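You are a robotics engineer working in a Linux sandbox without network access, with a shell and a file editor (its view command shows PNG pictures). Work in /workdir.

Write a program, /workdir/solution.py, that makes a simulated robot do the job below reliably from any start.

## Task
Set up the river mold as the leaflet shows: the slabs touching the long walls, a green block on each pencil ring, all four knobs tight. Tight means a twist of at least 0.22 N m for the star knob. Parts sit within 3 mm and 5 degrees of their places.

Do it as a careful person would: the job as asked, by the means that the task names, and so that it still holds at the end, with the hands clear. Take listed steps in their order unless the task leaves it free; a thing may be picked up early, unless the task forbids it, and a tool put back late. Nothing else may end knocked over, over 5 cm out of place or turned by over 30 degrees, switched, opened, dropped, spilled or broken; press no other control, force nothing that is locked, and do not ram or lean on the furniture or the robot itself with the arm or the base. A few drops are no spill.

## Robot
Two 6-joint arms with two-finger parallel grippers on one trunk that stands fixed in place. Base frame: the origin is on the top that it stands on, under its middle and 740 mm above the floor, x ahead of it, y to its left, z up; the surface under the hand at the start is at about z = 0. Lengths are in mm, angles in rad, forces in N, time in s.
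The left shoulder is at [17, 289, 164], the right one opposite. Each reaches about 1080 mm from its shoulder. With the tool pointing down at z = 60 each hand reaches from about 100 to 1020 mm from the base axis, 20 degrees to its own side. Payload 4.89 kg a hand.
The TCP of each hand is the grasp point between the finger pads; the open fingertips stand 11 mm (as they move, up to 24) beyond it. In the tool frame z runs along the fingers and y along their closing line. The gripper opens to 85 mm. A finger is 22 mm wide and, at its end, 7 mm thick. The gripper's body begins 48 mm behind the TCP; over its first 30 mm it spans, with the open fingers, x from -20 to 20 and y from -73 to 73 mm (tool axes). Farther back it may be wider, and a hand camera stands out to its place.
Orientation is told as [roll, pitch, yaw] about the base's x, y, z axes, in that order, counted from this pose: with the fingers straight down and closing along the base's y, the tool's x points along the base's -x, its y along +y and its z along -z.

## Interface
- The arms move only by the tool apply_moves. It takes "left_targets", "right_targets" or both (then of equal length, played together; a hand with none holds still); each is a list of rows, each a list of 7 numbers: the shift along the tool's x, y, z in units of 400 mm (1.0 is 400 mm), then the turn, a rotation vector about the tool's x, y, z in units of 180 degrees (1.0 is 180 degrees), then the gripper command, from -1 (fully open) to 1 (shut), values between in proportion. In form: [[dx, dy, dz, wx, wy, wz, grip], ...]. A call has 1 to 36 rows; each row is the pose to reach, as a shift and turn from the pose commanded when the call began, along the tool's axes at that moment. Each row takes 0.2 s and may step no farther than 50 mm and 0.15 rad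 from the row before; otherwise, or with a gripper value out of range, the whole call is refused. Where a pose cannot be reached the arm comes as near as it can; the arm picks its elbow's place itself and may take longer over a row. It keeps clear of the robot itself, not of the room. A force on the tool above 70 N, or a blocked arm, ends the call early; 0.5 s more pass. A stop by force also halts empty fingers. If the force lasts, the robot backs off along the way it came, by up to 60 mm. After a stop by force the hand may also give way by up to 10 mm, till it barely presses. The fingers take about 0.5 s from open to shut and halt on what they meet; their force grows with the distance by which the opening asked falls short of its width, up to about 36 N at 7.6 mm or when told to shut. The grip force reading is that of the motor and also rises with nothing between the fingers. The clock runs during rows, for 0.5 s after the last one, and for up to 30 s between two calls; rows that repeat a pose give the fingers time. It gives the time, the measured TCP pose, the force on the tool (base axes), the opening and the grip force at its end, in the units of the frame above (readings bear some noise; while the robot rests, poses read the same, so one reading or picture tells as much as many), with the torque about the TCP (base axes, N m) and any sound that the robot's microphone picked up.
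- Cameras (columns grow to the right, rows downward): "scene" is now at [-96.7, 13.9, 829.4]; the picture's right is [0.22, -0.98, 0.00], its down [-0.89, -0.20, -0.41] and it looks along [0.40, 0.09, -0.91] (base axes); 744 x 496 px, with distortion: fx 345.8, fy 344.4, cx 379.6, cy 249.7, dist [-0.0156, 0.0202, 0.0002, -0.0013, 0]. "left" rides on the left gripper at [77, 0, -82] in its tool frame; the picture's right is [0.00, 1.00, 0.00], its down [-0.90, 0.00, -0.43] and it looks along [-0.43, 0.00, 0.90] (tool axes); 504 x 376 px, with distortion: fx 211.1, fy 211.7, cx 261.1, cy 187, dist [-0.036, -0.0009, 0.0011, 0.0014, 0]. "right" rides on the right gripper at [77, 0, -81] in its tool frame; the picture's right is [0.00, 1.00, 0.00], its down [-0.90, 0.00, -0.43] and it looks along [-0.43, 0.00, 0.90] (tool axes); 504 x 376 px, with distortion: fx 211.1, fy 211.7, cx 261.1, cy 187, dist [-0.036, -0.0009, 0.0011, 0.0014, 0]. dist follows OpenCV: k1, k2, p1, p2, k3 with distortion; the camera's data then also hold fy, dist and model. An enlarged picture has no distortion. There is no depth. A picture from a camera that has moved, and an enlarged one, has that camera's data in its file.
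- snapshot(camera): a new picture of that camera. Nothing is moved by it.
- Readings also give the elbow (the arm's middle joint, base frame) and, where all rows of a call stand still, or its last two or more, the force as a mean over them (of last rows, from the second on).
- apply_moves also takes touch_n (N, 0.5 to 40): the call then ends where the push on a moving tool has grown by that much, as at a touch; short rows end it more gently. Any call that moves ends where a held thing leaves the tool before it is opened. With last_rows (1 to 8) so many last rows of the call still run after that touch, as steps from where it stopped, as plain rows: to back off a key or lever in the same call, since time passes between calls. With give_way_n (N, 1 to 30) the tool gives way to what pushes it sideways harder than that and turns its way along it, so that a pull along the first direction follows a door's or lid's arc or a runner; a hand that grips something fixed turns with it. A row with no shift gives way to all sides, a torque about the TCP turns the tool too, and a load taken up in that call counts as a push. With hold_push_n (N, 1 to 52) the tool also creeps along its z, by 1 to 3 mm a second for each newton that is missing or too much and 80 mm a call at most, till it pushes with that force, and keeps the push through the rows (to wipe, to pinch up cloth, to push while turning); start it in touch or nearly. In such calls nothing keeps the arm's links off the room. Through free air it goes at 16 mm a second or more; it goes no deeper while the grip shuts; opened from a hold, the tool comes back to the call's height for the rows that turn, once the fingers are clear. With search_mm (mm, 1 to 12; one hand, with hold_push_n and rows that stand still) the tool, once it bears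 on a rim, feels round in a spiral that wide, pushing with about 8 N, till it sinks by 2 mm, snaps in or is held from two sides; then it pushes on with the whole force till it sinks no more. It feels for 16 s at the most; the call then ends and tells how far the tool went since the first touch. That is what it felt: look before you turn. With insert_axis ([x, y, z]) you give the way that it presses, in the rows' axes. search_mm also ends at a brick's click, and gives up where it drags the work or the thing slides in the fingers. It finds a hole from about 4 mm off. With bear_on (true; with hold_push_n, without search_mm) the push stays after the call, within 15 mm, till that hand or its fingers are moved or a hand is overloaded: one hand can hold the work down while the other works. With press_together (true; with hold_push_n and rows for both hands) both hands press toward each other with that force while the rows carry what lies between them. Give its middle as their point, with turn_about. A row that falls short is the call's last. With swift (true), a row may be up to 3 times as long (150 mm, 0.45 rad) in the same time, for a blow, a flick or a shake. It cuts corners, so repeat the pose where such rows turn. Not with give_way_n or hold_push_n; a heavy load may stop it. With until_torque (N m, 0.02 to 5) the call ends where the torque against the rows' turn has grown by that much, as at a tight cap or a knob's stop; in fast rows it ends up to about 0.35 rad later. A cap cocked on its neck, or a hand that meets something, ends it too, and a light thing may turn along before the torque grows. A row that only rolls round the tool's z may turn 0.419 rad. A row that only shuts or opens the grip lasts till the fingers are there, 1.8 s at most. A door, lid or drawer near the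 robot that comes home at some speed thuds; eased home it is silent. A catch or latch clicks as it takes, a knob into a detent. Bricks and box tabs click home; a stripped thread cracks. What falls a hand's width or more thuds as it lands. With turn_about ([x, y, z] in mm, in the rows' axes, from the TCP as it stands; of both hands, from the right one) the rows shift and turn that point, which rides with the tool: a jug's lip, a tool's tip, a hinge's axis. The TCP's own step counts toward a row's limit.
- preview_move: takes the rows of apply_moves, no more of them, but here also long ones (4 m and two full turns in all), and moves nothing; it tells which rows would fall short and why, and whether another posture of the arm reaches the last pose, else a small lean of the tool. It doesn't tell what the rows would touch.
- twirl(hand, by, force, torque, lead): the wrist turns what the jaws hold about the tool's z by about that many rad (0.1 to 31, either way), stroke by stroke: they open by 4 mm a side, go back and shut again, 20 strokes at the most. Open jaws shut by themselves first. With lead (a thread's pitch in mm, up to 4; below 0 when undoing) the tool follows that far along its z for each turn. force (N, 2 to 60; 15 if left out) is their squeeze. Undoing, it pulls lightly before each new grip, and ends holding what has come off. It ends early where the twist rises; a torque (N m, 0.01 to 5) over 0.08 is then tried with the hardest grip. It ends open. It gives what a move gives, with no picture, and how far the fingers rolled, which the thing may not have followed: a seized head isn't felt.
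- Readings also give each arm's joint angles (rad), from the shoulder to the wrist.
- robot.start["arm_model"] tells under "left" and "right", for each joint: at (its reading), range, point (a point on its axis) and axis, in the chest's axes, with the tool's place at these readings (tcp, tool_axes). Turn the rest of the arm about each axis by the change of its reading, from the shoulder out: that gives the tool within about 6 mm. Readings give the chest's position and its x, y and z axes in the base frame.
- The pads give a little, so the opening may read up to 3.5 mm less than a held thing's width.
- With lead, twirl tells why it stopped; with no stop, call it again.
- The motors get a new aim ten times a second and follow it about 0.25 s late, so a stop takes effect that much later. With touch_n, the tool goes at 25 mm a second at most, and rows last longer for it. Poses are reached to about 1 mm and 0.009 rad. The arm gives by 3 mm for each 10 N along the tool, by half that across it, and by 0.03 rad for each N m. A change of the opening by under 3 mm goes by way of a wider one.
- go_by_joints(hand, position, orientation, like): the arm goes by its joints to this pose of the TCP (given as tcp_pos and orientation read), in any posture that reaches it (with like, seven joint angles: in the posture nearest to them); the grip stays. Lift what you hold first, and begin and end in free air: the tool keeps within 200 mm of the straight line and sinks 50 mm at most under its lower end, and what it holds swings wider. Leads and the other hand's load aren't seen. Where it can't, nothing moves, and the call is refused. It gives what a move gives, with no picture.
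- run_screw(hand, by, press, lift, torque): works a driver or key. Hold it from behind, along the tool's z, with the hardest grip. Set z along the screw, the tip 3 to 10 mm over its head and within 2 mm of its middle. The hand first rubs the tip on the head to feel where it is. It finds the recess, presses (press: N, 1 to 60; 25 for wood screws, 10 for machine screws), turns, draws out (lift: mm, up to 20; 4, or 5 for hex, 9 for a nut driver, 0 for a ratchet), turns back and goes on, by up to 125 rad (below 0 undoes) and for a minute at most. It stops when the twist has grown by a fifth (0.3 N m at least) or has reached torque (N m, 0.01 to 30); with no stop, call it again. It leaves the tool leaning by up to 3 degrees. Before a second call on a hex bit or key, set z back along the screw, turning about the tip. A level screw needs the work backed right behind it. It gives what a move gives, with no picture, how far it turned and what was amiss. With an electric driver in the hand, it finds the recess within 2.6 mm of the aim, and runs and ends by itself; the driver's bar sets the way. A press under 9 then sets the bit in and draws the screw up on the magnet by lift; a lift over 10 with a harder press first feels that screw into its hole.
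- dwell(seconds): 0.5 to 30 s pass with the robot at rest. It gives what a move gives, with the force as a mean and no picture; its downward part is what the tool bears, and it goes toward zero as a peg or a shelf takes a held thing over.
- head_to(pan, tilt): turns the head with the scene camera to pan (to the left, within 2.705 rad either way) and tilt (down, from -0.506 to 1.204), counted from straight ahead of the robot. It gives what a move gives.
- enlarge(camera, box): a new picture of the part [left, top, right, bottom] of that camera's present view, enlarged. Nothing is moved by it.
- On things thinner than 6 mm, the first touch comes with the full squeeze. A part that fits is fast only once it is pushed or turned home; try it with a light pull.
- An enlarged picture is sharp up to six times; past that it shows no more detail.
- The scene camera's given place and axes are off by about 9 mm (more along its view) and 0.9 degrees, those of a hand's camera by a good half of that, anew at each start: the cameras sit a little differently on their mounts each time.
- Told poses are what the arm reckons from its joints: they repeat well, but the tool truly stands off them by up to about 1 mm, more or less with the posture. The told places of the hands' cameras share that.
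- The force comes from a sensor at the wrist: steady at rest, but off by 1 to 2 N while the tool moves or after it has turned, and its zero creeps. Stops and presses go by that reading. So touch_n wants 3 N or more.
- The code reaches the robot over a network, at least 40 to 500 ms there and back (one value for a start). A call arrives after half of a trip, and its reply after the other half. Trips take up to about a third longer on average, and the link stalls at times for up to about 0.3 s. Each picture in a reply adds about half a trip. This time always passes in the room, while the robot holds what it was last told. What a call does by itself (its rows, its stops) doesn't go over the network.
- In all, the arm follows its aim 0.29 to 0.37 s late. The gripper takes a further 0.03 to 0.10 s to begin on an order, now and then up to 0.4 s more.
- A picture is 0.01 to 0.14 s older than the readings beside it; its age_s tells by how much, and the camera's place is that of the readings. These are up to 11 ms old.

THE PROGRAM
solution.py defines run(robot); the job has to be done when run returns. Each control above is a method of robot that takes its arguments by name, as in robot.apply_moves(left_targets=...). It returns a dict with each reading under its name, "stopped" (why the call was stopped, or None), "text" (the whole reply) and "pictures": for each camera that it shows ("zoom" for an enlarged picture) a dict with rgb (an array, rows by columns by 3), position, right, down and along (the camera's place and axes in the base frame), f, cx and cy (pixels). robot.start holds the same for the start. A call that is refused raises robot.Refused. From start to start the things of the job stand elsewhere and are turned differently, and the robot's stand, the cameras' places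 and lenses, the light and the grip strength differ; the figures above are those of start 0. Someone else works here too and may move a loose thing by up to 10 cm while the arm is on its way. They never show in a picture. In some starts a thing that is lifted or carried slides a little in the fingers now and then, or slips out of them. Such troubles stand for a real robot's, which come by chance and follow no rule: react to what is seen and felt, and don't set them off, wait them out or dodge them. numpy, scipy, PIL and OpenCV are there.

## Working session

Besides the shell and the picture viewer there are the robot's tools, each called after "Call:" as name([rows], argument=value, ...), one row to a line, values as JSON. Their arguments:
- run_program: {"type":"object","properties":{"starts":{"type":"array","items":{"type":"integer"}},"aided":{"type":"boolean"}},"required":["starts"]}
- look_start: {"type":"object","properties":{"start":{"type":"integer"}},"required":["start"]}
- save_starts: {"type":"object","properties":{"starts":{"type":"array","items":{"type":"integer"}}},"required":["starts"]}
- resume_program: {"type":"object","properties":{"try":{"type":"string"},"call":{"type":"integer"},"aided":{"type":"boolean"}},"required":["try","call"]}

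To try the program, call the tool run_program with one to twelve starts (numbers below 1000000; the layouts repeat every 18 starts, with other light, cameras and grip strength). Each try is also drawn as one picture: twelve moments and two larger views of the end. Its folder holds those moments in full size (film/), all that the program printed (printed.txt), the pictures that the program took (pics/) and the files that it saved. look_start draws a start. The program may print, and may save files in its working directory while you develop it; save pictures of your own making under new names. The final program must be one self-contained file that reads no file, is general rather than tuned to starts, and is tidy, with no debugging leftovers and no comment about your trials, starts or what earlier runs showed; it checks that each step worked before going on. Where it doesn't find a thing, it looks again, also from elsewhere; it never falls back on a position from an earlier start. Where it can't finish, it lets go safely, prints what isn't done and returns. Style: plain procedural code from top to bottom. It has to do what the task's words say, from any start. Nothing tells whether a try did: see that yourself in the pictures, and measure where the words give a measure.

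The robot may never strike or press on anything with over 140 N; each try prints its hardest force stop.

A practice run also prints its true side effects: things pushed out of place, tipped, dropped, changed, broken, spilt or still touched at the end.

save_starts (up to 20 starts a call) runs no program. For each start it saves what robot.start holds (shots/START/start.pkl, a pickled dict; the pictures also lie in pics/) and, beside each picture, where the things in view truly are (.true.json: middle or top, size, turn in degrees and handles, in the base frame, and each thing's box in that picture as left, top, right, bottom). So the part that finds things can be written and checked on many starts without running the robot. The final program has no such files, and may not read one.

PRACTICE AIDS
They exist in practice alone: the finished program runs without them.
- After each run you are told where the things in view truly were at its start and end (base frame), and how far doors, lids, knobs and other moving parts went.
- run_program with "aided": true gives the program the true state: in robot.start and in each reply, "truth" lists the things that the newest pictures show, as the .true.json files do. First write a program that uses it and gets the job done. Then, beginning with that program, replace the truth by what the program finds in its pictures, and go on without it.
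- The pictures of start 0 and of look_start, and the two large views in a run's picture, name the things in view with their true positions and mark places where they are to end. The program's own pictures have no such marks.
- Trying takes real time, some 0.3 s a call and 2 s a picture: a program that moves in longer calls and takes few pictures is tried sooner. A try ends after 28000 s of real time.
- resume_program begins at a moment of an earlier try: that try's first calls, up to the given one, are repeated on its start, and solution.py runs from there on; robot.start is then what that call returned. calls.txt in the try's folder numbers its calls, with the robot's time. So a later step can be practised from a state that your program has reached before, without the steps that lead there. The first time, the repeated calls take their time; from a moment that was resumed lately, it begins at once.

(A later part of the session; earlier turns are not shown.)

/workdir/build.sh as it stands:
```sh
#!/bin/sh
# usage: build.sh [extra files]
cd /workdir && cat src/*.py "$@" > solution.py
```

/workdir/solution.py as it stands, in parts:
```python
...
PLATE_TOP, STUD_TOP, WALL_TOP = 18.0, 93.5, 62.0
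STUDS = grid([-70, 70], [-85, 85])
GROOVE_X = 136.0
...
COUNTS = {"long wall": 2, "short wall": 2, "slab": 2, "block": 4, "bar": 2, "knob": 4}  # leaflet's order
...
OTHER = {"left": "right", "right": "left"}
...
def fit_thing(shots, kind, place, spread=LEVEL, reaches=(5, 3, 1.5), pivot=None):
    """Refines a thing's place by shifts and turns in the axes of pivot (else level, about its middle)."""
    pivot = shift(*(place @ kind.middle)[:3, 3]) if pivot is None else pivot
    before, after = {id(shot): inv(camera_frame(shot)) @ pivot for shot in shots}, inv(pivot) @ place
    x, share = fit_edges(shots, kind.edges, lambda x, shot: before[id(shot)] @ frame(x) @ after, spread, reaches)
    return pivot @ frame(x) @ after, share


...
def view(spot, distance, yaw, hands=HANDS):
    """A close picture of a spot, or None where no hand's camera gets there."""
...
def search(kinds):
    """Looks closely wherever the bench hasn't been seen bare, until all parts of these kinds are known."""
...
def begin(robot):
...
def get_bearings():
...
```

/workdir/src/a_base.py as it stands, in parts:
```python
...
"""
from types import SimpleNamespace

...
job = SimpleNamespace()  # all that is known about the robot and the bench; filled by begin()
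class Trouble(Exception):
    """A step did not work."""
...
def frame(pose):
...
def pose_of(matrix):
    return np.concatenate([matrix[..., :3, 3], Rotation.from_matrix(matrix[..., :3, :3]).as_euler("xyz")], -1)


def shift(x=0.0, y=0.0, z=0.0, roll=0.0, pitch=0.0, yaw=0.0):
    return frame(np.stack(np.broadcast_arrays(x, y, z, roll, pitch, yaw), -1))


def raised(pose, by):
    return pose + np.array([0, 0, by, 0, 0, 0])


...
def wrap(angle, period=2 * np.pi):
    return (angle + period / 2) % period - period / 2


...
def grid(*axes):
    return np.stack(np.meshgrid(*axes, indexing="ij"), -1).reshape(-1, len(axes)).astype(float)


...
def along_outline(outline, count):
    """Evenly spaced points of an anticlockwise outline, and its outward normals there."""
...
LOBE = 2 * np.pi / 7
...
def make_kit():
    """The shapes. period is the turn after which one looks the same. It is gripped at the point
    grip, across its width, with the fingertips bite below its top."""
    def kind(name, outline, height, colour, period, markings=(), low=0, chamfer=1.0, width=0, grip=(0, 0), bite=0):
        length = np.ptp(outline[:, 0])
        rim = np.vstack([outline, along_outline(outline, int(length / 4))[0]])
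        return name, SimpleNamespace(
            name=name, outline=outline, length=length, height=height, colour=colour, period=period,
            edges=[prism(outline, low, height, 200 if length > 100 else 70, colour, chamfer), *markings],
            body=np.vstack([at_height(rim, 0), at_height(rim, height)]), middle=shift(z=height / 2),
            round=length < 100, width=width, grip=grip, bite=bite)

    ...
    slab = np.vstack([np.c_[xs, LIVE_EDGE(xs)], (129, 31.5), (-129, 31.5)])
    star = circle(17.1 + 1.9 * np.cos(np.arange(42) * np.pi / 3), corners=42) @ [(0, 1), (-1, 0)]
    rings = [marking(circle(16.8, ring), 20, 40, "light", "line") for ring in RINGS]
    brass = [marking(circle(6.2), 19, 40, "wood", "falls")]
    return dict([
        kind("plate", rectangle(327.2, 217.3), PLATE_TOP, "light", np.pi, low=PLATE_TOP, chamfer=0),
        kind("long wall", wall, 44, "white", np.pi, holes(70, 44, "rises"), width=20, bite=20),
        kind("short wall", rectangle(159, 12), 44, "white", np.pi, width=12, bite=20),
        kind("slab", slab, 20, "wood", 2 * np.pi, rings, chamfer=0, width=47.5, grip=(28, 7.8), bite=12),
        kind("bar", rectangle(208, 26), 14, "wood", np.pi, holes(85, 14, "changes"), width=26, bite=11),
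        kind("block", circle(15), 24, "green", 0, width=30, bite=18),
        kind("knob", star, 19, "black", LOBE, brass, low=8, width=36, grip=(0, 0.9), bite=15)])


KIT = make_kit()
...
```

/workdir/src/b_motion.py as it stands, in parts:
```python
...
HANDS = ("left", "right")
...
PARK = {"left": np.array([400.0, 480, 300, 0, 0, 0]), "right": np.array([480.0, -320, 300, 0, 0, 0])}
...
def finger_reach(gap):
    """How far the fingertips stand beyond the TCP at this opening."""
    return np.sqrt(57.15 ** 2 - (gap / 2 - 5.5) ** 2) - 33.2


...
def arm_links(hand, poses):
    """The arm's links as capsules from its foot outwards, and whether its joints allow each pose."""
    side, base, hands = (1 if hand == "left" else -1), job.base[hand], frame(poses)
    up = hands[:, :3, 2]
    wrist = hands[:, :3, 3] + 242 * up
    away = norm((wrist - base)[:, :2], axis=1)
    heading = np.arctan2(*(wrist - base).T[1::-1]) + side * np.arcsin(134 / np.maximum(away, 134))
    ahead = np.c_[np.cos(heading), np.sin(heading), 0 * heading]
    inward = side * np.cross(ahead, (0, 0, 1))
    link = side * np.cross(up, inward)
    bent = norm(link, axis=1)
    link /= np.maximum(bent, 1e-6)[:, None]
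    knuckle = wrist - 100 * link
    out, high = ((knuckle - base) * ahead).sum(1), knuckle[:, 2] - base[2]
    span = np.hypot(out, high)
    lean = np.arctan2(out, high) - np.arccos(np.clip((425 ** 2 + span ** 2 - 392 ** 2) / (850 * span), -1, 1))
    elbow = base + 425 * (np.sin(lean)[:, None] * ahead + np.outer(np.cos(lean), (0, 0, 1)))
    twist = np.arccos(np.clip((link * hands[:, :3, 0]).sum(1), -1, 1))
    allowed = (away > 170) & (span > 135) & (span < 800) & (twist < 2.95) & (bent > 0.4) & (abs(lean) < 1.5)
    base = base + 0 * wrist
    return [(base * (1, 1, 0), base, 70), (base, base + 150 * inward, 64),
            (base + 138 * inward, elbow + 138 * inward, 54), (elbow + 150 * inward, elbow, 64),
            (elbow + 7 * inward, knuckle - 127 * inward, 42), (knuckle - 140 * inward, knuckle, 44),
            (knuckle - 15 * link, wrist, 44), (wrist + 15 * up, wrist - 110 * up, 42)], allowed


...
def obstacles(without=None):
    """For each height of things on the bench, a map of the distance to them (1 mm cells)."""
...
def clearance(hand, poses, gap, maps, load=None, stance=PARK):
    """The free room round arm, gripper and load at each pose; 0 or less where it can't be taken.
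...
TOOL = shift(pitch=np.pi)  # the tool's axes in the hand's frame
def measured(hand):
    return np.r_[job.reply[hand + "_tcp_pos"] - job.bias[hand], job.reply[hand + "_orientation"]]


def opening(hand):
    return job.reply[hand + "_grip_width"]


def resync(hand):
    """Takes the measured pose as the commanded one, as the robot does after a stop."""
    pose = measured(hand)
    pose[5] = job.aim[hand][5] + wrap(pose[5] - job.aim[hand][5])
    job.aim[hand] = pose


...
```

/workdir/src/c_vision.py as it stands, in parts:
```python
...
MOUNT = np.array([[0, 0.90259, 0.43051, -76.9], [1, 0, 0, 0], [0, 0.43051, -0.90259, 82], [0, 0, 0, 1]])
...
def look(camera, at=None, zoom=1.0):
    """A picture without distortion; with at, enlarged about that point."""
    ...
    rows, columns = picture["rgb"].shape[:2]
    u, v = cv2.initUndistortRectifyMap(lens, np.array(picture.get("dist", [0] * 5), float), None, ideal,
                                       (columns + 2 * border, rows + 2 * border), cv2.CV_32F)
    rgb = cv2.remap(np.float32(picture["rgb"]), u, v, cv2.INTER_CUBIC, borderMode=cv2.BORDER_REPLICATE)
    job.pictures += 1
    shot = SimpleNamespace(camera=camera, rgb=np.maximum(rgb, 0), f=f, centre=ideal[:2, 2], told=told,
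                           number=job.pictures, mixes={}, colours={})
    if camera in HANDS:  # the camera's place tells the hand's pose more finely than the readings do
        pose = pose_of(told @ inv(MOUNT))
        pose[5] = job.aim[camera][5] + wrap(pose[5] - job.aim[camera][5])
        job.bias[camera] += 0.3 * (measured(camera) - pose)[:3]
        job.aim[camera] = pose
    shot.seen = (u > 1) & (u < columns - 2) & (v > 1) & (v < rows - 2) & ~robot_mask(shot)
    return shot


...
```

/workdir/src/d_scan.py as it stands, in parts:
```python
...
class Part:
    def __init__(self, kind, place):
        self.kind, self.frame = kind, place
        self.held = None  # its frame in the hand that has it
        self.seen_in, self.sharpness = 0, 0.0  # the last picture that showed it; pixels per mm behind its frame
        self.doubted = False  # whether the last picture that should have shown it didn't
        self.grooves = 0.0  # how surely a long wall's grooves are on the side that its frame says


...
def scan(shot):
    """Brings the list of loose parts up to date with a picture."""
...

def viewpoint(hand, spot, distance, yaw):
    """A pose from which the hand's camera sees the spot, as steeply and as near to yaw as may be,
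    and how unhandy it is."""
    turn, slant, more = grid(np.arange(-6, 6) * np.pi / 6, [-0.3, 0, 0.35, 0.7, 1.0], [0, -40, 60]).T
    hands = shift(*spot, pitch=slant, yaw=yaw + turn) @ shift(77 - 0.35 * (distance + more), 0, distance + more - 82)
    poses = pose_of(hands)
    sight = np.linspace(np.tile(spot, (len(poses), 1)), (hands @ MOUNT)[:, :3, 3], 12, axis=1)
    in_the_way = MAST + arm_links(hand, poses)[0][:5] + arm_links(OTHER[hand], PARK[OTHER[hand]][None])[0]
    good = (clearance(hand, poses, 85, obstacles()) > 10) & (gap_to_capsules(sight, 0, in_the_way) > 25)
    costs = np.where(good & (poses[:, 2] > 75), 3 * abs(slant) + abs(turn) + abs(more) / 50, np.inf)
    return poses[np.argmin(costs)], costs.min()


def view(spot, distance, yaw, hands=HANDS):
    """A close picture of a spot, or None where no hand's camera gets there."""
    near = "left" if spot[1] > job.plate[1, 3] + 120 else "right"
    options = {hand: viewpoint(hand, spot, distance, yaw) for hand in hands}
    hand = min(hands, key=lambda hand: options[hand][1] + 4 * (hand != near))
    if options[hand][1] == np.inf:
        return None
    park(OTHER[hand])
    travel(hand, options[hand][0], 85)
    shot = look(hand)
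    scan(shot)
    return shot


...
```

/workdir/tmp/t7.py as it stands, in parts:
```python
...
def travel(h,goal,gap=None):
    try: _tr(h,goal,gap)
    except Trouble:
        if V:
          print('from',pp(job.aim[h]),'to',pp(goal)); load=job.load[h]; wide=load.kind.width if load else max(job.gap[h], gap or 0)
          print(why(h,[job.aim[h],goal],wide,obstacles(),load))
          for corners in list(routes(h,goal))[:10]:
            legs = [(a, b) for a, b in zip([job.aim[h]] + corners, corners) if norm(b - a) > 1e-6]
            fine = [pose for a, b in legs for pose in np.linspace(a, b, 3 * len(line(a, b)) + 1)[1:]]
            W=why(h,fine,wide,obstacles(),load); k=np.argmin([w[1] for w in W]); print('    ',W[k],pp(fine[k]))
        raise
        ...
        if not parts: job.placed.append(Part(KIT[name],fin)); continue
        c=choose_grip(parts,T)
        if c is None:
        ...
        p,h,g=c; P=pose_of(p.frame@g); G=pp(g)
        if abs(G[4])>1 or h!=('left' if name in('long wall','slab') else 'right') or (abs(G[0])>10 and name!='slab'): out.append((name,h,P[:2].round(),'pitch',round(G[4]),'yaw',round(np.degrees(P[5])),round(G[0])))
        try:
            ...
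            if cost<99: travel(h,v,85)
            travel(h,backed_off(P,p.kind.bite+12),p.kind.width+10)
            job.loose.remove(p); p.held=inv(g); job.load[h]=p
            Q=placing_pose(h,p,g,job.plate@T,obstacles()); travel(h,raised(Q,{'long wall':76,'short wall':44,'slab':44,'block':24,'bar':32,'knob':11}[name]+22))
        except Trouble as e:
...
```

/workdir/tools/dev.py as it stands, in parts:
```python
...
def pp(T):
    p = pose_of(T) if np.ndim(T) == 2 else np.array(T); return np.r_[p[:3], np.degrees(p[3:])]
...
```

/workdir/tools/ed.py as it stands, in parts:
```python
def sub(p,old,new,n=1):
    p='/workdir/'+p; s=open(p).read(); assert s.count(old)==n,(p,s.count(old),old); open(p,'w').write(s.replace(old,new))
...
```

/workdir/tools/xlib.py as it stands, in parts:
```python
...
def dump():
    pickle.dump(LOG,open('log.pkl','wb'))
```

```bash
cd /workdir && ./py - <<'E'
from ed import *
B='src/b_motion.py'
s=open(B).read()
s=s[:s.index('def resync(')]+'''def difference(start, goal):
    step = np.subtract(goal, start)
    return np.concatenate([step[..., :3], wrap(step[..., 3:])], -1)


def line(corners, step=42.0):
    """Rows from the first pose through the others, each turning the shorter way."""
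    path = []
    for start, way in zip(corners, difference(corners[:-1], corners[1:])):
        count = int(np.ceil(max(norm(way[:3]), 300 * abs(way[3:]).sum(), 1) / step))
        path += list(np.linspace(start, start + way, count + 1)[1:])
    return path


def rows_for(hand, path):
    steps = inv(frame(job.aim[hand]) @ TOOL) @ frame(path) @ TOOL
    grip = np.clip(1 - (job.gap[hand] - 0.5) / 42.4, -1, 1)
    turns = Rotation.from_matrix(steps[:, :3, :3]).as_rotvec() / np.pi
    return np.c_[steps[:, :3, 3] / 400, turns, np.full(len(path), grip)].tolist()


def play(hand, path, **options):
    """Takes the hand through these poses. Tells whether it got to the last without a stop."""
    while path:
        turned = np.cumsum(abs(difference([job.aim[hand]] + path[:-1], path))[:, 3:].sum(1))
        count = min(36, int((turned < 3.0).sum()))
        now, path = path[:count], path[count:]
        job.reply = job.robot.apply_moves(**{hand + "_targets": rows_for(hand, now)}, **options)
        job.aim[hand] = now[-1].copy()
        miss = difference(now[-1], measured(hand))
        if job.reply["stopped"] or norm(miss[:3]) > 5 or norm(miss[3:]) > 0.06:
            job.aim[hand] = measured(hand)
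            return False
    return True


def straight(hand, *goals, step=42.0, rest=0, **options):
    path = line([job.aim[hand], *goals], step)
    return play(hand, path + path[-1:] * rest, **options)


def set_gap(hand, gap):
    job.gap[hand] = gap
    play(hand, [job.aim[hand]] * 3)


def find_route(start, goal, free):
    """The corners of a way that is free: a direct or level one, else one grown at random from both ends."""
    way = difference(start, goal)
    if free([start, goal]):
        return [start, goal]
    for turn in (way[5], way[5] - np.copysign(2 * np.pi, way[5])):
        for height in max(start[2], goal[2]) + np.array([0, 30, 70, 130]):
            middle = [start + np.r_[way[:5], turn] / 2] if turn != way[5] else []
            corners = [start] + [raised(pose, height - pose[2]) for pose in [start] + middle + [goal]] + [goal]
            if free(corners):
                return corners
    chance, trees = np.random.default_rng(0), ([[start]], [[goal]])

    def nearest(tree, pose):
        return tree[np.argmin(norm(difference([path[-1] for path in tree], pose) * (1, 1, 1, 200, 200, 80), axis=1))]

    for k in range(1200):
        wish = chance.uniform((150, -300, 80, 0, -0.6, -np.pi), (550, 450, 320, 0, 0.6, np.pi))
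        path = nearest(trees[k % 2], wish)
        via = path[-1] + difference(path[-1], wish) * chance.uniform(0, 0.6, 6) * chance.uniform(0.2, 1)
        if free([path[-1], via]):
            trees[k % 2].append(path + [via])
            other = nearest(trees[1 - k % 2], via)
            if free([via, other[-1]]):
                rest, corners = (path + [via] + other[::-1])[::1 - 2 * (k % 2)][1:], [start]
                while rest:
                    last = next((i for i in range(len(rest) - 1, 0, -1) if free([corners[-1], rest[i]])), 0)
                    corners, rest = corners + [rest[last]], rest[last + 1:]
                return corners
    return None


def travel(hand, goal, gap=None):
    """Moves through free air to the goal, clear of all that is known, and comes to rest there."""
    load, maps = job.load[hand], obstacles()
    wide = opening(hand) if load else max(job.gap[hand], gap or 0)
    ends = clearance(hand, [job.aim[hand], goal], wide, maps, load, job.aim)

    def free(corners):
        fine = np.array(line(corners, 14))
        return arm_links(hand, fine)[1][2:].all() and all(
            clearance(hand, poses, wide, maps, load, job.aim).min() > min(8, ends.min() - 1.5)
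            for poses in (fine[::-5], fine))

    corners = ends[1] > 0 and find_route(job.aim[hand], goal, free)
    if not corners:
        raise Trouble(f"no way for the {hand} hand to {np.round(goal[:3])}")
    job.gap[hand] = job.gap[hand] if gap is None else gap
    legs = [line([a, b]) + [b] for a, b in zip(corners, corners[1:]) if norm(b - a) > 1e-6]
    if not play(hand, sum(legs, []) + [goal] * 2):
        raise Trouble(f"the {hand} hand stopped on its way: {job.reply['stopped']}")


def park(hand):
    if norm((job.aim[hand] - PARK[hand])[:3]) > 5:
        travel(hand, PARK[hand])


'''
open(B,'w').write(s)
sub(B,'''    allowed = (away > 170) & (span > 135) & (span < 800) & (twist < 2.95) & (bent > 0.4) & (abs(lean) < 1.5)
''','''    allowed = ((away > 170) & (wrist[:, 0] > base[0] + 20) & (span > 135) & (span < 800)
               & (twist < 2.95) & (bent > 0.4) & (abs(lean) < 1.5))
''')
sub('src/c_vision.py','''        pose = pose_of(told @ inv(MOUNT))
        pose[5] = job.aim[camera][5] + wrap(pose[5] - job.aim[camera][5])
        job.bias[camera] += 0.3 * (measured(camera) - pose)[:3]
        job.aim[camera] = pose
''','''        job.aim[camera] = pose_of(told @ inv(MOUNT))
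        job.bias[camera] += 0.3 * (measured(camera) - job.aim[camera])[:3]
''')
A='src/a_base.py'
sub(A,'''It is gripped at the point
    grip, across its width, with the fingertips bite below its top."""''','''It is best gripped across
    its width at x = waist, with the fingertips bite below its top."""''')
sub(A,'chamfer=1.0, width=0, grip=(0, 0), bite=0):','chamfer=1.0, waist=0, bite=0):')
sub(A,'width=width, grip=grip, bite=bite','waist=waist, bite=bite')
s=open(A).read()
import re
s=s.replace('width=47.5, grip=(28, 7.8), bite=12','waist=28, bite=14').replace('grip=(0, 0.9), ','')
s=re.sub(r'width=\d+, bite','bite',s); open(A,'w').write(s)
E
cat > src/f_pick.py <<'E'
# ---------------------------------------------------------------- picking up

PAD = 11.0  # from a finger's tip and sides to the middle of what it holds


def grips(kind, awkward):
    """The ways to hold a part, in sets of one width and opening: the hand's frames in the part's
    frame and how unhandy each is. The awkward ones are narrow, shallow or far off its middle."""
    turns = np.arange(0, 6.2, LOBE) if kind.name == "knob" else np.arange(0, 3.1, 0.26) if kind.round else [0]
    offsets = [0] + [-20, 20] * (not kind.round and not kind.waist) + [-79, -45, 45] * (awkward and not kind.round)
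    turn, flip, pitch = grid(turns, [0, np.pi], np.arange(-3, 8 if kind.round else 6) * 0.15).T
    rim = along_outline(kind.outline, 600)[0]
    for offset, play, less in grid(offsets, [10, 6][:1 + awkward], [0, 5][:1 + awkward]):
        x = kind.waist + offset
        if abs(x) + PAD > kind.length / 2:
            continue
        across = rim[abs(rim[:, 0] - x) < PAD, 1]
        z = less + np.maximum(kind.height - kind.bite + PAD, PAD * (np.cos(pitch) + abs(np.sin(pitch))) + 3)
        frames = (shift(yaw=turn) @ shift(x, (across.min() + across.max()) / 2, z, 0, pitch, flip)
                  @ shift(z=finger_reach(np.ptp(across)) - PAD))
        costs = 6 * abs(pitch) + 2 * (pitch < 0) + abs(offset) / 10 + less + 10 - play
        yield frames, costs, np.ptp(across), np.ptp(across) + play


def backed_off(poses, height):
    """Poses lifted a little and then drawn back along the fingers until they are that much higher."""
    up = frame(poses)[..., :3, 2]
    return raised(poses, 12) + np.concatenate([up * (height - 12) / up[..., 2:], 0 * up], -1)


def placing_pose(grip, place, maps):
    """The handiest pose that puts a gripped part at this place and lets go of it, or None."""
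    kind = grip.part.kind
    step = 0.13 if kind.round else 2 * np.pi if kind.name == "long wall" else kind.period
    poses = pose_of(place @ shift(yaw=np.arange(0, 6.2, step)) @ grip.frame)
    room = np.min([clearance(grip.hand, raised(poses, up), grip.width + 6, maps) for up in (0, 50, 100)], axis=0)
    best = np.argmax(np.minimum(room, 6) - abs(poses[:, 5]) - 100 * (room < 1))
    return poses[best] if room[best] >= 1 else None


def possible_grips(parts, hands, awkward):
    """The grips for which there is room at these parts, the handiest first."""
    options = []
    for part in parts:
        maps, near = obstacles(part), nearer_hand(part.frame[:3, 3])
        for (frames, costs, width, gap), hand in product(grips(part.kind, awkward), hands):
            poses = pose_of(part.frame @ frames)
            room = clearance(hand, poses, gap, maps)
            for up in (12, 40):
                k = np.flatnonzero(room > 2)
                if len(k):
                    room[k] = np.minimum(room[k], clearance(hand, backed_off(poses[k], part.kind.bite + up), gap, maps))
            twist = abs(wrap(poses[:, 5] - (job.aim[hand][5] if len(hands) == 1 else 0)))
            total = costs + 4 * (hand != near) + 0.5 * twist - 0.4 * np.minimum(room, 9) + 5 * part.failures
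            options += [SimpleNamespace(part=part, hand=hand, frame=frames[k], width=width, gap=gap, cost=total[k])
                        for k in np.flatnonzero(room > 2)]
    return sorted(options, key=lambda grip: grip.cost)


def choose_grip(parts, target, hands=HANDS):
    """The handiest grip on one of the parts. It is final if it can also put the part at its target."""
    fallback = []
    for awkward in (False, True):
        options = possible_grips(parts, hands, awkward)
        for grip in options[:30]:
            grip.final = abs(grip.frame[0, 3]) < 42 and placing_pose(
                grip, job.plate_for[grip.hand] @ target, obstacles(grip.part)) is not None
            if grip.final:
                return grip
        fallback = fallback or options[:1]
    if not fallback:
        raise Trouble(f"no room to grip a {parts[0].kind.name}")
    return fallback[0]


def expect(part, shot):
    if shot and part.seen_in != shot.number:
        if part in job.loose:
            job.loose.remove(part)
        raise Trouble(f"the {part.kind.name} isn't where it was")


def pick_up(grip):
    """Lines the fingers up over the part by sight, grips it and lifts it off the bench."""
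    part, hand, name, height = grip.part, grip.hand, grip.part.kind.name, grip.part.kind.bite + 12
    travel(hand, backed_off(pose_of(part.frame @ grip.frame), height), grip.gap)
    for _ in range(3):
        shot = look(hand)
        scan(shot)
        expect(part, shot)
        pose = pose_of(part.frame @ grip.frame)
        above = backed_off(pose, height)
        if norm((above - job.aim[hand])[:3]) < 1.5:
            break
        travel(hand, above)
    straight(hand, raised(pose, 12), pose, step=5, rest=2, touch_n=8)
    if job.aim[hand][2] > pose[2] + 3:
        raise Trouble(f"the fingers met something on their way to the {name}")
    set_gap(hand, 0)
    width = opening(hand)
    if abs(width - grip.width) > 3:
        set_gap(hand, max(grip.gap, width + 6))
        raise Trouble(f"the fingers shut to {width} mm, which isn't the {name}'s width")
    look(hand)
    miss = pose_of(inv(frame(pose)) @ frame(job.aim[hand])) * (1, 0, 1, 0, 1, 0)  # the fingers undo the rest
    grip.frame = grip.frame @ frame(miss)
    part.held, job.load[hand] = inv(grip.frame), part
    job.loose.remove(part)
    if not straight(hand, raised(pose, 12), above, step=12):
        raise Trouble(f"lifting the {name} stopped: {job.reply['stopped']}")


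E
./py - <<'E'
from ed import *
sub('src/a_base.py','from types import','from itertools import product\nfrom types import')
sub('src/d_scan.py','''    near = "left" if spot[1] > job.plate[1, 3] + 120 else "right"
''','')
sub('src/d_scan.py','hand != near))','hand != nearer_hand(spot)))')
sub('src/d_scan.py','''def viewpoint(''','''def nearer_hand(spot):
    return "left" if spot[1] > job.plate[1, 3] + 120 else "right"


def viewpoint(''')
sub('src/d_scan.py','''        self.grooves = 0.0 ''','''        self.failures = 0  # how often a try with it has failed
        self.grooves = 0.0 ''')
s=open('tmp/t7.py').read()
a=s.index('        c=choose_grip(parts,T)'); b=s.index('        if abs(G[4])')
s=s[:a]+'''        try: c=choose_grip(parts,T)
        except Trouble:
            out.append(('NOGRIP',name,[pp(p.frame)[:2] for p in parts])); job.loose.remove(parts[0]); job.placed.append(Part(KIT[name],fin)); continue
        p,h,g=c.part,c.hand,c.frame; P=pose_of(p.frame@g); G=pp(g)
        if not c.final or c.cost>3: out.append(('final' if c.final else 'RELOC',name,round(c.gap-c.width),G,round(c.cost)))
'''+s[b:]
s=s.replace('abs(G[4])>1 ','abs(G[4])>20 ').replace('p.kind.width+10)','c.gap)').replace('load.kind.width','opening(h)').replace("job.load[h]=p\n","job.load[h]=p; job.reply[h+'_grip_width']=c.width\n").replace('Q=placing_pose(h,p,g,','if c.final: Q=placing_pose(c,')
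a=s.index('          for corners in'); b=s.index('        raise'); s=s[:a]+s[b:]
open('tmp/t7.py','w').write(s)
E
./build.sh tools/collect.py tools/dev.py; export OMP_NUM_THREADS=1 OPENBLAS_NUM_THREADS=1 V=1; (./py tmp/t7.py 0 1 2 3 4 5 6 7 8 > tmp/o1 2>&1 &  ./py tmp/t7.py 9 10 11 12 13 14 15 16 17 > tmp/o2 2>&1; wait); cat tmp/o1 tmp/o2 | sed "s/array//g; s/'//g; s/^\([0-9]\)/#\1/; s/  */ /g" | tr -d '\n' | tr '#' '\n'
```

```text
0 20 617 (final, slab, 6, ([ 28. , 7.86, 31.99, 0. , 0. , 180. ]), 8)
1 20 617 (final, bar, 10, ([ 5.42, 0. , 33.91, 0. , 25.78, 0. ]), 7) (bar, right, ([ 436., -441.]), pitch, 26, yaw, 4, 5) (knob, right, ([ 89., -123.]), pitch, 26, yaw, -25, -2)
2 19 606 (RELOC, slab, 10, ([77.15, 6.57, 26.29, 0. , 25.78, 0. ]), 6) (slab, left, ([231., 302.]), pitch, 26, yaw, 17, 77)
3 17 608 (bar, right, ([ 206., -318.]), pitch, 43, yaw, -6, -28)
4 15 545
5 18 550 (knob, right, ([ 339., -437.]), pitch, 26, yaw, 26, -5)
6 18 551 (block, right, ([116., 10.]), pitch, 26, yaw, -7, -5)
7 18 539 (knob, right, ([ 64., -283.]), pitch, 52, yaw, 65, 6)
8 19 622 (block, right, ([ 224., -445.]), pitch, 43, yaw, 37, -8)
9 18 615 (short wall, right, ([ 370., -425.]), pitch, 26, yaw, 72, -6) (block, right, ([ 58., -270.]), pitch, 52, yaw, 62, -8)
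10 16 573 (block, right, ([ 143., -287.]), pitch, 26, yaw, 93, 0) (knob, right, ([ 54., -217.]), pitch, 43, yaw, 28, 3)
11 16 554 (knob, right, ([ 96., -31.]), pitch, 34, yaw, -1, 3)
12 18 647 (final, slab, 10, ([-18.13, 1.83, 24.5 , 0. , 8.59, 180. ]), 4) (knob, right, ([ 52., -133.]), pitch, 34, yaw, -7, -1) (knob, right, ([ 256., -427.]), pitch, 34, yaw, 40, 2) (knob, right, ([ 26., -218.]), pitch, 43, yaw, 53, -8)
13 19 626 (knob, right, ([ 95., -259.]), pitch, 26, yaw, 87, -4)
14 18 544
15 16 507 (knob, right, ([ 175., -331.]), pitch, 34, yaw, 68, 2)
16 17 598
17 19 608
```

```bash
cd /workdir && grep -h -B1 "down at" runs/010_start4/log.txt | cut -c1-250 | head -20; head -c 1500 runs/010_start4/calls.txt; ls runs runs/010_start4
```

```text
   [46 apply_moves t=107.1] stopped in row 4 (left hand): the force on the tool changed by as much as was asked; the commanded pose now lies on the row's line, as far along as the tool got
   down at -0.1765191139676645 [-0.4, -0.5, -3.0]
--
   [63 apply_moves t=141.0] stopped in row 4 (left hand): the force on the tool changed by as much as was asked; the commanded pose now lies on the row's line, as far along as the tool got
   down at -0.28618660686606034 [0.2, 0.3, -2.1]
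--
   [81 apply_moves t=180.9] stopped in row 4 (right hand): the force on the tool changed by as much as was asked; the commanded pose now lies on the row's line, as far along as the tool got
   down at 0.13891868846540945 [0.4, -0.3, 0.1]
--
   [98 apply_moves t=209.6] stopped in row 4 (right hand): the force on the tool changed by as much as was asked; the commanded pose now lies on the row's line, as far along as the tool got
   down at 0.22356532809473606 [0.2, -0.2, 0.9]
--
   [116 apply_moves t=245.6] stopped in row 4 (left hand): the force on the tool changed by as much as was asked; the commanded pose now lies on the row's line, as far along as the tool got
   down at 0.18378975439343037 [0.2, -0.4, -1.3]
--
   [133 apply_moves t=278.0] stopped in row 4 (left hand): the force on the tool changed by as much as was asked; the commanded pose now lies on the row's line, as far along as the tool got
   down at 1.2732112699537552 [0.8, -0.4, -2.5]
--
   [151 apply_moves t=314.0] stopped in row 4 (right hand): the force on the tool changed by as much as was asked; the commanded pose now lies on the row's line, as far along as the tool got
   down at -0.31604014259213287 [0.1, 0.0, 1.1]
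1 1.1 s apply_moves
2 4.7 s apply_moves
3 6.0 s apply_moves
4 8.2 s apply_moves
5 8.7 s snapshot
6 13.6 s apply_moves
7 17.8 s apply_moves
8 18.4 s snapshot
9 22.8 s apply_moves
10 23.2 s snapshot
11 27.5 s apply_moves
12 28.0 s snapshot
13 32.3 s apply_moves
14 32.9 s snapshot
15 39.4 s apply_moves
16 43.4 s apply_moves
17 43.9 s snapshot
18 48.2 s apply_moves
19 48.7 s snapshot
20 53.0 s apply_moves
21 53.5 s snapshot
22 57.7 s apply_moves
23 58.2 s snapshot
24 60.2 s snapshot
25 66.6 s apply_moves
26 67.1 s snapshot
27 67.9 s snapshot
28 71.6 s apply_moves
29 72.0 s snapshot
30 72.9 s snapshot
31 76.6 s apply_moves
32 79.0 s apply_moves
33 79.5 s snapshot
34 82.2 s apply_moves
35 82.7 s snapshot
36 84.3 s apply_moves
37 86.9 s apply_moves
38 88.8 s apply_moves
39 89.4 s snapshot
40 91.2 s apply_moves
41 96.4 s apply_moves
42 96.9 s snapshot
43 97.7 s enlarge
44 103.3 s apply_moves
45 104.8 s apply_moves
46 107.1 s apply_moves
47 109.0 s apply_moves
48 110.6 s apply_moves
49 113.2 s apply_moves
50 113.7 s snapshot
51 116.5 s apply_moves
52 116.9 s snapshot
53 118.6 s apply_moves
54 121.1 s apply_moves
55 123.0 s apply_moves
56 123.6 s snapshot
57 125.5 s apply_moves
58 130.7 s apply_moves
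59 131.2 s snapshot
60 131.9 s enlarge
61 137.4 s apply_moves
62 139.0 s apply_moves
63 141.0 s apply_moves
64 143.6 s apply_moves
65 145.1 s apply_moves
66 148.1 s apply_moves
67 150.9 s apply_moves
68 151.4 s snapshot
69 154.0 s apply_moves
70 154.5 s snapshot
71 156.2 s apply_moves
72 1runs:
001_start0
003_start0
004_start0
005_start0
006_start7
007_start1
007_start2
008_start0
010_start1
010_start15
010_start2
010_start4
011_start1
011_start2

runs/010_start4:
calls.txt
film
film.png
log.pkl
log.txt
pics
printed.txt
solution.py
```

```bash
cd /workdir && cat > src/g_place.py <<'E'
# ---------------------------------------------------------------- putting parts in their places

def lower(hand, pose, force, beyond=3):
    """Goes down towards the pose until something bears the hand; tells how far above the pose that is."""
    straight(hand, raised(pose, -beyond), step=5, touch_n=force)
    return job.aim[hand][2] - pose[2]


def carry(grip, place, depth):
    """Brings the load to just above a place that it has to sink into by depth. Gives the pose that seats it."""
    hand = grip.hand
    pose = placing_pose(grip, place, obstacles())
    if pose is None:
        raise Trouble(f"no room to put the {grip.part.kind.name} in")
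    travel(hand, raised(pose, depth + 22))
    for _ in range(3):
        straight(hand, raised(pose, depth + 14), step=5, rest=2, touch_n=8)
        shot = look(hand)
        if norm(difference(pose, job.aim[hand])[[0, 1, 5]] * (1, 1, 80)) < 0.6:
            break
    return pose


def feel_in(hand, force):
    """Presses the load down and, where it bears on a rim, feels round for the way in."""
    down = (frame(job.aim[hand]) @ TOOL)[2, :3] * -1
    play(hand, [job.aim[hand]] * 8, hold_push_n=force, search_mm=5, insert_axis=down.tolist())
    job.aim[hand] = measured(hand)


def insert(grip, place, depth, force=14):
    hand, pose = grip.hand, carry(grip, place, depth)
    for _ in range(3):
        height = lower(hand, pose, force)
        if height < 3:
            return
        feel_in(hand, force)
        pose[:2] = job.aim[hand][:2]
        if height < 12:
            return
    raise Trouble(f"the {grip.part.kind.name} doesn't go in")


def release(grip, place):
    hand, part = grip.hand, grip.part
    set_gap(hand, grip.width + 6)
    job.load[hand], part.frame = None, place
    job.placed.append(part)
    straight(hand, raised(job.aim[hand], 10), raised(job.aim[hand], 70), step=15, rest=2)
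    return look(hand)


def push_slab(hand, slab, place):
    """Pushes a slab to its wall with the shut fingers in the river."""
    x, y, turn = grid([0, 8, 16], np.arange(-40, -24), np.arange(-1, 3) * np.pi / 2).T
    poses = pose_of(slab.frame @ shift(x, y, 12 + finger_reach(0), yaw=turn))
    room = clearance(hand, poses, 0, obstacles())
    best = np.argmax(np.minimum(room, 4) - 0.3 * abs(wrap(poses[:, 5] - job.aim[hand][5])) - 0.02 * abs(x - 8))
    if room[best] < 1:
        raise Trouble("no room to push the slab")
    start, ahead = poses[best], np.r_[place[:3, 1], 0, 0, 0]
    travel(hand, raised(start, 25), 0)
    look(hand)
    straight(hand, raised(start, 14), start, step=5, touch_n=8)
    straight(hand, start + 32 * ahead, step=3, touch_n=8)
    straight(hand, job.aim[hand] - 5 * ahead, raised(job.aim[hand] - 5 * ahead, 40), step=10)
    slab.frame = place
    travel(hand, pose_of(frame(raised(job.aim[hand], 80)) @ shift(x=-20)), 85)
    shot = look(hand)
    slab.frame, share = fit_thing([shot], slab.kind, place)
    print("slab", pp(inv(place) @ slab.frame), share)


def tighten(hand, knob):
    for _ in range(6):
        job.reply = job.robot.twirl(hand=hand, by=31, force=15, torque=0.35, lead=1.25)
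        job.aim[hand] = measured(hand)
        print(job.reply["text"])
        if job.reply["stopped"] or "twist" in job.reply["text"]:
            break
    job.gap[hand] = opening(hand)
    straight(hand, raised(job.aim[hand], 50), rest=2)
    look(hand)


E
cat > src/h_run.py <<'E'
DEPTH = {"long wall": 76, "short wall": 44, "slab": 44, "block": 24, "bar": 32, "knob": 11}


def steps():
    for side in (-1, 1):
        yield "long wall", shift(0, 85 * side, PLATE_TOP, yaw=np.pi * (side < 0))
    for side in (1, -1):
        yield "short wall", shift(GROOVE_X * side, 0, PLATE_TOP, yaw=np.pi / 2)
    for side in (-1, 1):
        yield "slab", shift(0, 22 * side, PLATE_TOP, yaw=np.pi * (side < 0))
    for x, y in STUDS[::-1]:
        yield "block", shift(x, y * 53 / 85, PLATE_TOP + 20)
    for side in (1, -1):
        yield "bar", shift(70 * side, 0, WALL_TOP, yaw=np.pi / 2)
    for x, y in STUDS[::-1]:
        yield "knob", shift(x, y, 83)


def run(robot):
    begin(robot)
    get_bearings()
    search([KIT[name] for name in COUNTS])
    for name, target in steps():
        kind = KIT[name]
        for attempt in range(3):
            grip = None
            try:
                if not any(part.kind is kind for part in job.loose):
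                    search([kind])
                parts = [part for part in job.loose if part.kind is kind]
                if not parts:
                    return
                grip = choose_grip(parts, target)
                part, hand = grip.part, grip.hand
                park(OTHER[hand])
                part.sharpness = 0.0
                expect(part, view((part.frame @ kind.middle)[:3, 3], 190 + kind.length / 5, pose_of(part.frame @ grip.frame)[5], [hand]))
                grip = choose_grip([part], target, [hand])
                pick_up(grip)
                place = job.plate_for[hand] @ target
                insert(grip, place, DEPTH[name], 6 if kind.round else 14)
                pose = job.aim[hand]
                release(grip, frame(pose) @ part.held if name == "knob" else place)
                if name == "slab":
                    push_slab(hand, part, place @ shift(y=21.5))
                if name == "knob":
                    pose = np.r_[place[:2, 3], 83 + 4 + finger_reach(36), 0, 0, pose[5]]
                    travel(hand, raised(pose, 30), 46)
                    look(hand)
                    lower(hand, pose, 8, 0)
                    tighten(hand, part)
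                break
            except Trouble as trouble:
                print("TROUBLE", trouble)
                if grip:
                    hand = grip.hand
                    if job.load[hand] and opening(hand) > 5:
                        return
                    job.load[hand] = None
                    straight(hand, raised(job.aim[hand], 50), rest=2)
                    set_gap(hand, 85)
                    scan(look(hand))
    for hand in HANDS:
        park(hand)
E
cat > tools/dev.py <<'E'


# ---- development hooks
import pickle, time, copy, traceback
np.set_printoptions(suppress=True, precision=2, linewidth=200)
LOG = []; DEV = SimpleNamespace(tag='', truth=[], calls=0, depth=0)
def _by(): return [f.name for f in traceback.extract_stack() if f.name in globals() and f.name not in ('run', 'play', 'straight', '_by', 'look', 'f')]
class Rec:
    def __init__(s, r): s.r = r; s.start = r.start
    def __getattr__(s, n):
        def f(**k):
            r = getattr(s.r, n)(**k); DEV.calls += 1
            if 'truth' in r: DEV.truth = r['truth']
            extra = [l for l in r['text'].split('\n') if not l.startswith(('left_', 'right_', 'chest', 'head', 'clock', 'taken', 'left joints', 'right joints'))]
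            extra = ' | '.join(extra).replace("the force on the tool changed by as much as was asked; the commanded pose now lies on the row's line, as far along as the tool got", 'TOUCH')
            if n not in ('snapshot', 'enlarge'):
                h = k.get('hand') or ('left' if 'left_targets' in k else 'right')
                print('   %s%d t=%s %s %s' % ('[' if extra else '.', DEV.calls, r.get('clock'), h[0], '>'.join(_by()[-2:])), pp(r[h + '_tcp_pos'] + r[h + '_orientation']).round(1), 'F', r[h + '_wrist_force'], 'T', r[h + '_torque'], 'w', r[h + '_grip_width'], extra[:400])
            return r
        return f
def _plain(x):
    if isinstance(x, Part): return SimpleNamespace(part=True, **{k: (v.name if k == 'kind' else _plain(v)) for k, v in vars(x).items()})
    if isinstance(x, list): return [_plain(v) for v in x]
    if isinstance(x, dict): return {k: _plain(v) for k, v in x.items() if k not in ('robot', 'lens', 'pictures_', 'truth')}
    if isinstance(x, SimpleNamespace): return None
    return copy.deepcopy(x)
def state():
    return _plain(vars(job) | {'reply': {k: v for k, v in job.reply.items() if k != 'pictures'}})
_look = look
def look(camera, *a, **k):
    aim = job.aim[camera].copy() if camera in HANDS else None
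    s = _look(camera, *a, **k)
    c = copy.copy(s); c.rgb = np.uint8(np.clip(s.rgb + .5, 0, 255)); c.mixes = {}; c.colours = {}
    drift = None if aim is None else difference(aim, job.aim[camera])
    print('   .%d look#%d' % (DEV.calls, len(LOG)), camera, '>'.join(_by()[-2:]), '' if aim is None else pp(drift))
    LOG.append(dict(shot=c, job=state(), truth=DEV.truth, tag=DEV.tag, call=DEV.calls, by=_by(), drift=drift))
    return s
def pp(T):
    p = pose_of(T) if np.ndim(T) == 2 else np.array(T); return np.r_[p[:3], np.degrees(p[3:])]
_pick_up = pick_up
def pick_up(grip):
    DEV.tag = grip.part.kind.name
    print('PICK', DEV.tag, grip.hand, pp(grip.part.frame), 'grip', pp(grip.frame), 'gap', round(grip.gap, 1), 'final', grip.final, 'grooves', round(grip.part.grooves, 2), 'loose', len(job.loose), 't', job.reply['clock'])
    return _pick_up(grip)
def resume(path, index):
    """Takes the state logged with a picture."""
    e = pickle.load(open(path, 'rb'))[index]
    def back(x):
        if getattr(x, 'part', None) is True:
            p = Part(KIT[x.kind], x.frame); vars(p).update({k: v for k, v in vars(x).items() if k not in ('kind', 'part')}); return p
        if isinstance(x, list): return [back(v) for v in x]
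        if isinstance(x, dict): return {k: back(v) for k, v in x.items()}
        return x
    vars(job).update(back(e['job'])); DEV.calls = e['call']
_run = run
def run(robot):
    import sys
    t0 = time.time(); c0 = time.process_time(); out = sys.stdout; sys.stdout = open('log.txt', 'w', buffering=1)
    try: _run(Rec(robot))
    except BaseException: traceback.print_exc(file=sys.stdout, limit=-5); raise
    finally:
        pickle.dump(LOG, open('log.pkl', 'wb'))
        print('real', round(time.time() - t0), 'cpu', round(time.process_time() - c0), 'pictures', len(LOG))
        sys.stdout.close(); sys.stdout = out; print(''.join(l[:200] for l in open('log.txt').readlines()[-2:]))
E
./build.sh tools/dev.py && python -m pyflakes solution.py 2>&1 | head; python -c "import solution"; df -h /workdir | tail -1; du -sh runs
```

```text
python3.13: No module named pyflakes
/dev/vda        252G  2.0G   80G   3% /
493M	runs
```

Call:
run_program(starts=[0,1,7,15], aided=true)

```text
start 0: the program ran to its end; ended at 387 s after 190 calls; force stops 0; side effects: none; picture: runs/012_start0/film.png
truly, at the start (base frame, mm): walnut slab middle [390.0, 302.0, 10.0], turned 173.0 degrees; long wall middle [327.0, 514.0, 22.0], turned 5.0 degrees; short wall middle [519.0, -74.0, 22.0], turned -5.0 degrees; clamp bar middle [428.0, -290.0, 7.0], turned -87.0 degrees; walnut slab middle [404.0, 417.0, 10.0], turned -5.0 degrees; long wall middle [365.0, 621.0, 22.0], turned -160.0 degrees; short wall middle [225.0, -88.0, 22.0], turned 178.0 degrees; clamp bar middle [461.0, -228.0, 7.0], turned 94.0 degrees; hold-down block middle [196.0, 98.0, 12.0], turned 43.0 degrees; hold-down block middle [61.0, -174.0, 12.0], turned -98.0 degrees; hold-down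 block middle [147.0, -72.0, 12.0], turned 17.0 degrees; hold-down block middle [422.0, -126.0, 12.0], turned -45.0 degrees; star knob middle [419.0, -416.0, 10.0], turned -16.0 degrees; star knob middle [254.0, -344.0, 10.0], turned 71.0 degrees; star knob middle [609.0, -326.0, 10.0], turned 14.0 degrees; star knob middle [285.0, -165.0, 10.0], turned 122.0 degrees
truly, at the end (base frame, mm): walnut slab middle [346.0, 92.0, 28.0], turned 90.0 degrees; long wall middle [454.0, 90.0, 40.0], turned -90.0 degrees; short wall middle [368.0, 227.0, 40.0], turned -90.0 degrees; clamp bar middle [428.0, -290.0, 7.0], turned -87.0 degrees; walnut slab middle [412.0, 92.0, 28.0], turned -90.0 degrees; long wall middle [283.0, 90.0, 40.0], turned 90.0 degrees; short wall middle [366.0, -46.0, 40.0], turned 90.0 degrees; clamp bar middle [461.0, -228.0, 7.0], turned 94.0 degrees; hold-down block middle [196.0, 98.0, 12.0], turned 43.0 degrees; hold-down block middle [61.0, -174.0, 12.0], turned -98.0 degrees; hold-down block middle [147.0, -72.0, 12.0], turned 17.0 degrees; hold-down block middle [422.0, -126.0, 12.0], turned -45.0 degrees; star knob middle [419.0, -416.0, 10.0], turned -16.0 degrees; star knob middle [254.0, -344.0, 10.0], turned 71.0 degrees; star knob middle [609.0, -326.0, 10.0], turned 14.0 degrees; star knob middle [285.0, -165.0, 10.0], turned 122.0 degrees
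   .190 look#68 scene search 
real 532 cpu 28 pictures 69

start 1: the program ran to its end; ended at 320 s after 173 calls; force stops 0; side effects: none; picture: runs/012_start1/film.png
truly, at the start (base frame, mm): walnut slab middle [392.0, 317.0, 10.0], turned 180.0 degrees; long wall middle [378.0, 582.0, 22.0], turned -171.0 degrees; short wall middle [366.0, -126.0, 22.0], turned -73.0 degrees; clamp bar middle [431.0, -441.0, 7.0], turned -86.0 degrees; walnut slab middle [336.0, 419.0, 10.0], turned -4.0 degrees; long wall middle [517.0, 507.0, 22.0], turned 173.0 degrees; short wall middle [202.0, -66.0, 22.0], turned -33.0 degrees; clamp bar middle [508.0, -351.0, 7.0], turned -111.0 degrees; hold-down block middle [279.0, -225.0, 12.0], turned -48.0 degrees; hold-down block middle [489.0, -176.0, 12.0], turned -33.0 degrees; hold-down block middle [222.0, 178.0, 12.0], turned -109.0 degrees; hold-down block middle [424.0, -194.0, 12.0], turned -179.0 degrees; star knob middle [84.0, -122.0, 10.0], turned -38.0 degrees; star knob middle [178.0, -272.0, 10.0], turned -122.0 degrees; star knob middle [289.0, -359.0, 10.0], turned -89.0 degrees; star knob middle [564.0, -182.0, 10.0], turned 22.0 degrees
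truly, at the end (base frame, mm): walnut slab middle [412.0, 90.0, 28.0], turned -90.0 degrees; long wall middle [283.0, 90.0, 40.0], turned 90.0 degrees; short wall middle [368.0, 226.0, 40.0], turned -90.0 degrees; clamp bar middle [431.0, -441.0, 7.0], turned -86.0 degrees; walnut slab middle [347.0, 87.0, 28.0], turned 90.0 degrees; long wall middle [454.0, 90.0, 40.0], turned -90.0 degrees; short wall middle [202.0, -66.0, 22.0], turned -33.0 degrees; clamp bar middle [508.0, -351.0, 7.0], turned -111.0 degrees; hold-down block middle [279.0, -225.0, 12.0], turned -48.0 degrees; hold-down block middle [489.0, -176.0, 12.0], turned -33.0 degrees; hold-down block middle [222.0, 178.0, 12.0], turned -109.0 degrees; hold-down block middle [424.0, -194.0, 12.0], turned -179.0 degrees; star knob middle [84.0, -122.0, 10.0], turned -38.0 degrees; star knob middle [178.0, -272.0, 10.0], turned -122.0 degrees; star knob middle [289.0, -359.0, 10.0], turned -89.0 degrees; star knob middle [564.0, -182.0, 10.0], turned 22.0 degrees
   .173 look#63 scene search 
real 449 cpu 24 pictures 64

start 7: the program ran to its end; ended at 375 s after 205 calls; force stops 0; side effects: none; picture: runs/012_start7/film.png
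truly, at the start (base frame, mm): walnut slab middle [398.0, 311.0, 10.0], turned -1.0 degrees; short wall middle [166.0, -87.0, 22.0], turned -3.0 degrees; clamp bar middle [490.0, -267.0, 7.0], turned -82.0 degrees; walnut slab middle [383.0, 405.0, 10.0], turned 0.0 degrees; short wall middle [641.0, -154.0, 22.0], turned 65.0 degrees; clamp bar middle [469.0, -333.0, 7.0], turned -88.0 degrees; hold-down block middle [281.0, -151.0, 12.0], turned -109.0 degrees; hold-down block middle [331.0, -271.0, 12.0], turned -144.0 degrees; hold-down block middle [215.0, -186.0, 12.0], turned -5.0 degrees; hold-down block middle [195.0, 102.0, 12.0], turned -100.0 degrees; star knob middle [61.0, -292.0, 10.0], turned -154.0 degrees; star knob middle [68.0, -178.0, 10.0], turned -88.0 degrees; star knob middle [441.0, -137.0, 10.0], turned -126.0 degrees; star knob middle [242.0, -391.0, 10.0], turned 145.0 degrees; leaflet middle [647.0, 148.0, 133.0], turned -90.0 degrees
truly, at the end (base frame, mm): walnut slab middle [346.0, 89.0, 28.0], turned 89.0 degrees; long wall middle [453.0, 90.0, 40.0], turned -90.0 degrees; short wall middle [367.0, -46.0, 40.0], turned -90.0 degrees; clamp bar middle [490.0, -267.0, 7.0], turned -82.0 degrees; walnut slab middle [412.0, 92.0, 28.0], turned -90.0 degrees; long wall middle [283.0, 90.0, 40.0], turned 90.0 degrees; short wall middle [369.0, 227.0, 40.0], turned 90.0 degrees; clamp bar middle [469.0, -333.0, 7.0], turned -88.0 degrees; hold-down block middle [281.0, -151.0, 12.0], turned -109.0 degrees; hold-down block middle [331.0, -271.0, 12.0], turned -144.0 degrees; hold-down block middle [215.0, -186.0, 12.0], turned -5.0 degrees; hold-down block middle [195.0, 102.0, 12.0], turned -100.0 degrees; star knob middle [68.0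, -178.0, 10.0], turned -88.0 degrees; star knob middle [441.0, -137.0, 10.0], turned -126.0 degrees; star knob middle [242.0, -391.0, 10.0], turned 145.0 degrees; address label middle [306.0, 832.0, 75.0], turned -90.0 degrees
   .205 look#74 scene search 
real 544 cpu 29 pictures 75

start 15: the program ran to its end; ended at 231 s after 119 calls; force stops 1, the hardest at 73 N; side effects: mould slab1 is still touched; picture: runs/012_start15/film.png
truly, at the start (base frame, mm): walnut slab middle [297.0, 317.0, 10.0], turned -180.0 degrees; short wall middle [532.0, -208.0, 22.0], turned -83.0 degrees; clamp bar middle [514.0, -306.0, 7.0], turned 83.0 degrees; walnut slab middle [275.0, 402.0, 10.0], turned -2.0 degrees; short wall middle [291.0, -372.0, 22.0], turned 8.0 degrees; clamp bar middle [242.0, -143.0, 7.0], turned -88.0 degrees; hold-down block middle [236.0, 100.0, 12.0], turned 167.0 degrees; hold-down block middle [184.0, -273.0, 12.0], turned 10.0 degrees; hold-down block middle [411.0, -392.0, 12.0], turned -113.0 degrees; hold-down block middle [316.0, -246.0, 12.0], turned 86.0 degrees; star knob middle [257.0, -212.0, 10.0], turned -8.0 degrees; star knob middle [397.0, -181.0, 10.0], turned -34.0 degrees; star knob middle [160.0, 49.0, 10.0], turned -67.0 degrees; star knob middle [172.0, -337.0, 10.0], turned 81.0 degrees; leaflet middle [637.0, 56.0, 133.0], turned -93.0 degrees
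truly, at the end (base frame, mm): walnut slab middle [297.0, 317.0, 10.0], turned -180.0 degrees; long wall middle [453.0, 89.0, 40.0], turned -90.0 degrees; short wall middle [368.0, 225.0, 40.0], turned -90.0 degrees; clamp bar middle [514.0, -306.0, 7.0], turned 83.0 degrees; walnut slab middle [298.0, 279.0, 60.0], turned -10.0 degrees; long wall middle [283.0, 89.0, 40.0], turned 90.0 degrees; short wall middle [367.0, -46.0, 40.0], turned 90.0 degrees; clamp bar middle [242.0, -143.0, 7.0], turned -88.0 degrees; hold-down block middle [236.0, 100.0, 12.0], turned 167.0 degrees; hold-down block middle [184.0, -273.0, 12.0], turned 10.0 degrees; hold-down block middle [411.0, -392.0, 12.0], turned -113.0 degrees; hold-down block middle [316.0, -246.0, 12.0], turned 86.0 degrees; star knob middle [257.0, -212.0, 10.0], turned -8.0 degrees; star knob middle [397.0, -181.0, 10.0], turned -34.0 degrees; star knob middle [160.0, 49.0, 10.0], turned -67.0 degrees; star knob middle [172.0, -337.0, 10.0], turned 81.0 degrees
TROUBLE the left hand stopped on its way: stopped in row 7 (left hand): the force on the tool passed its limit at 73 N (the readings are from after the stop); the commanded pose is now the measured onreal 343 cpu 14 pictures 43
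```

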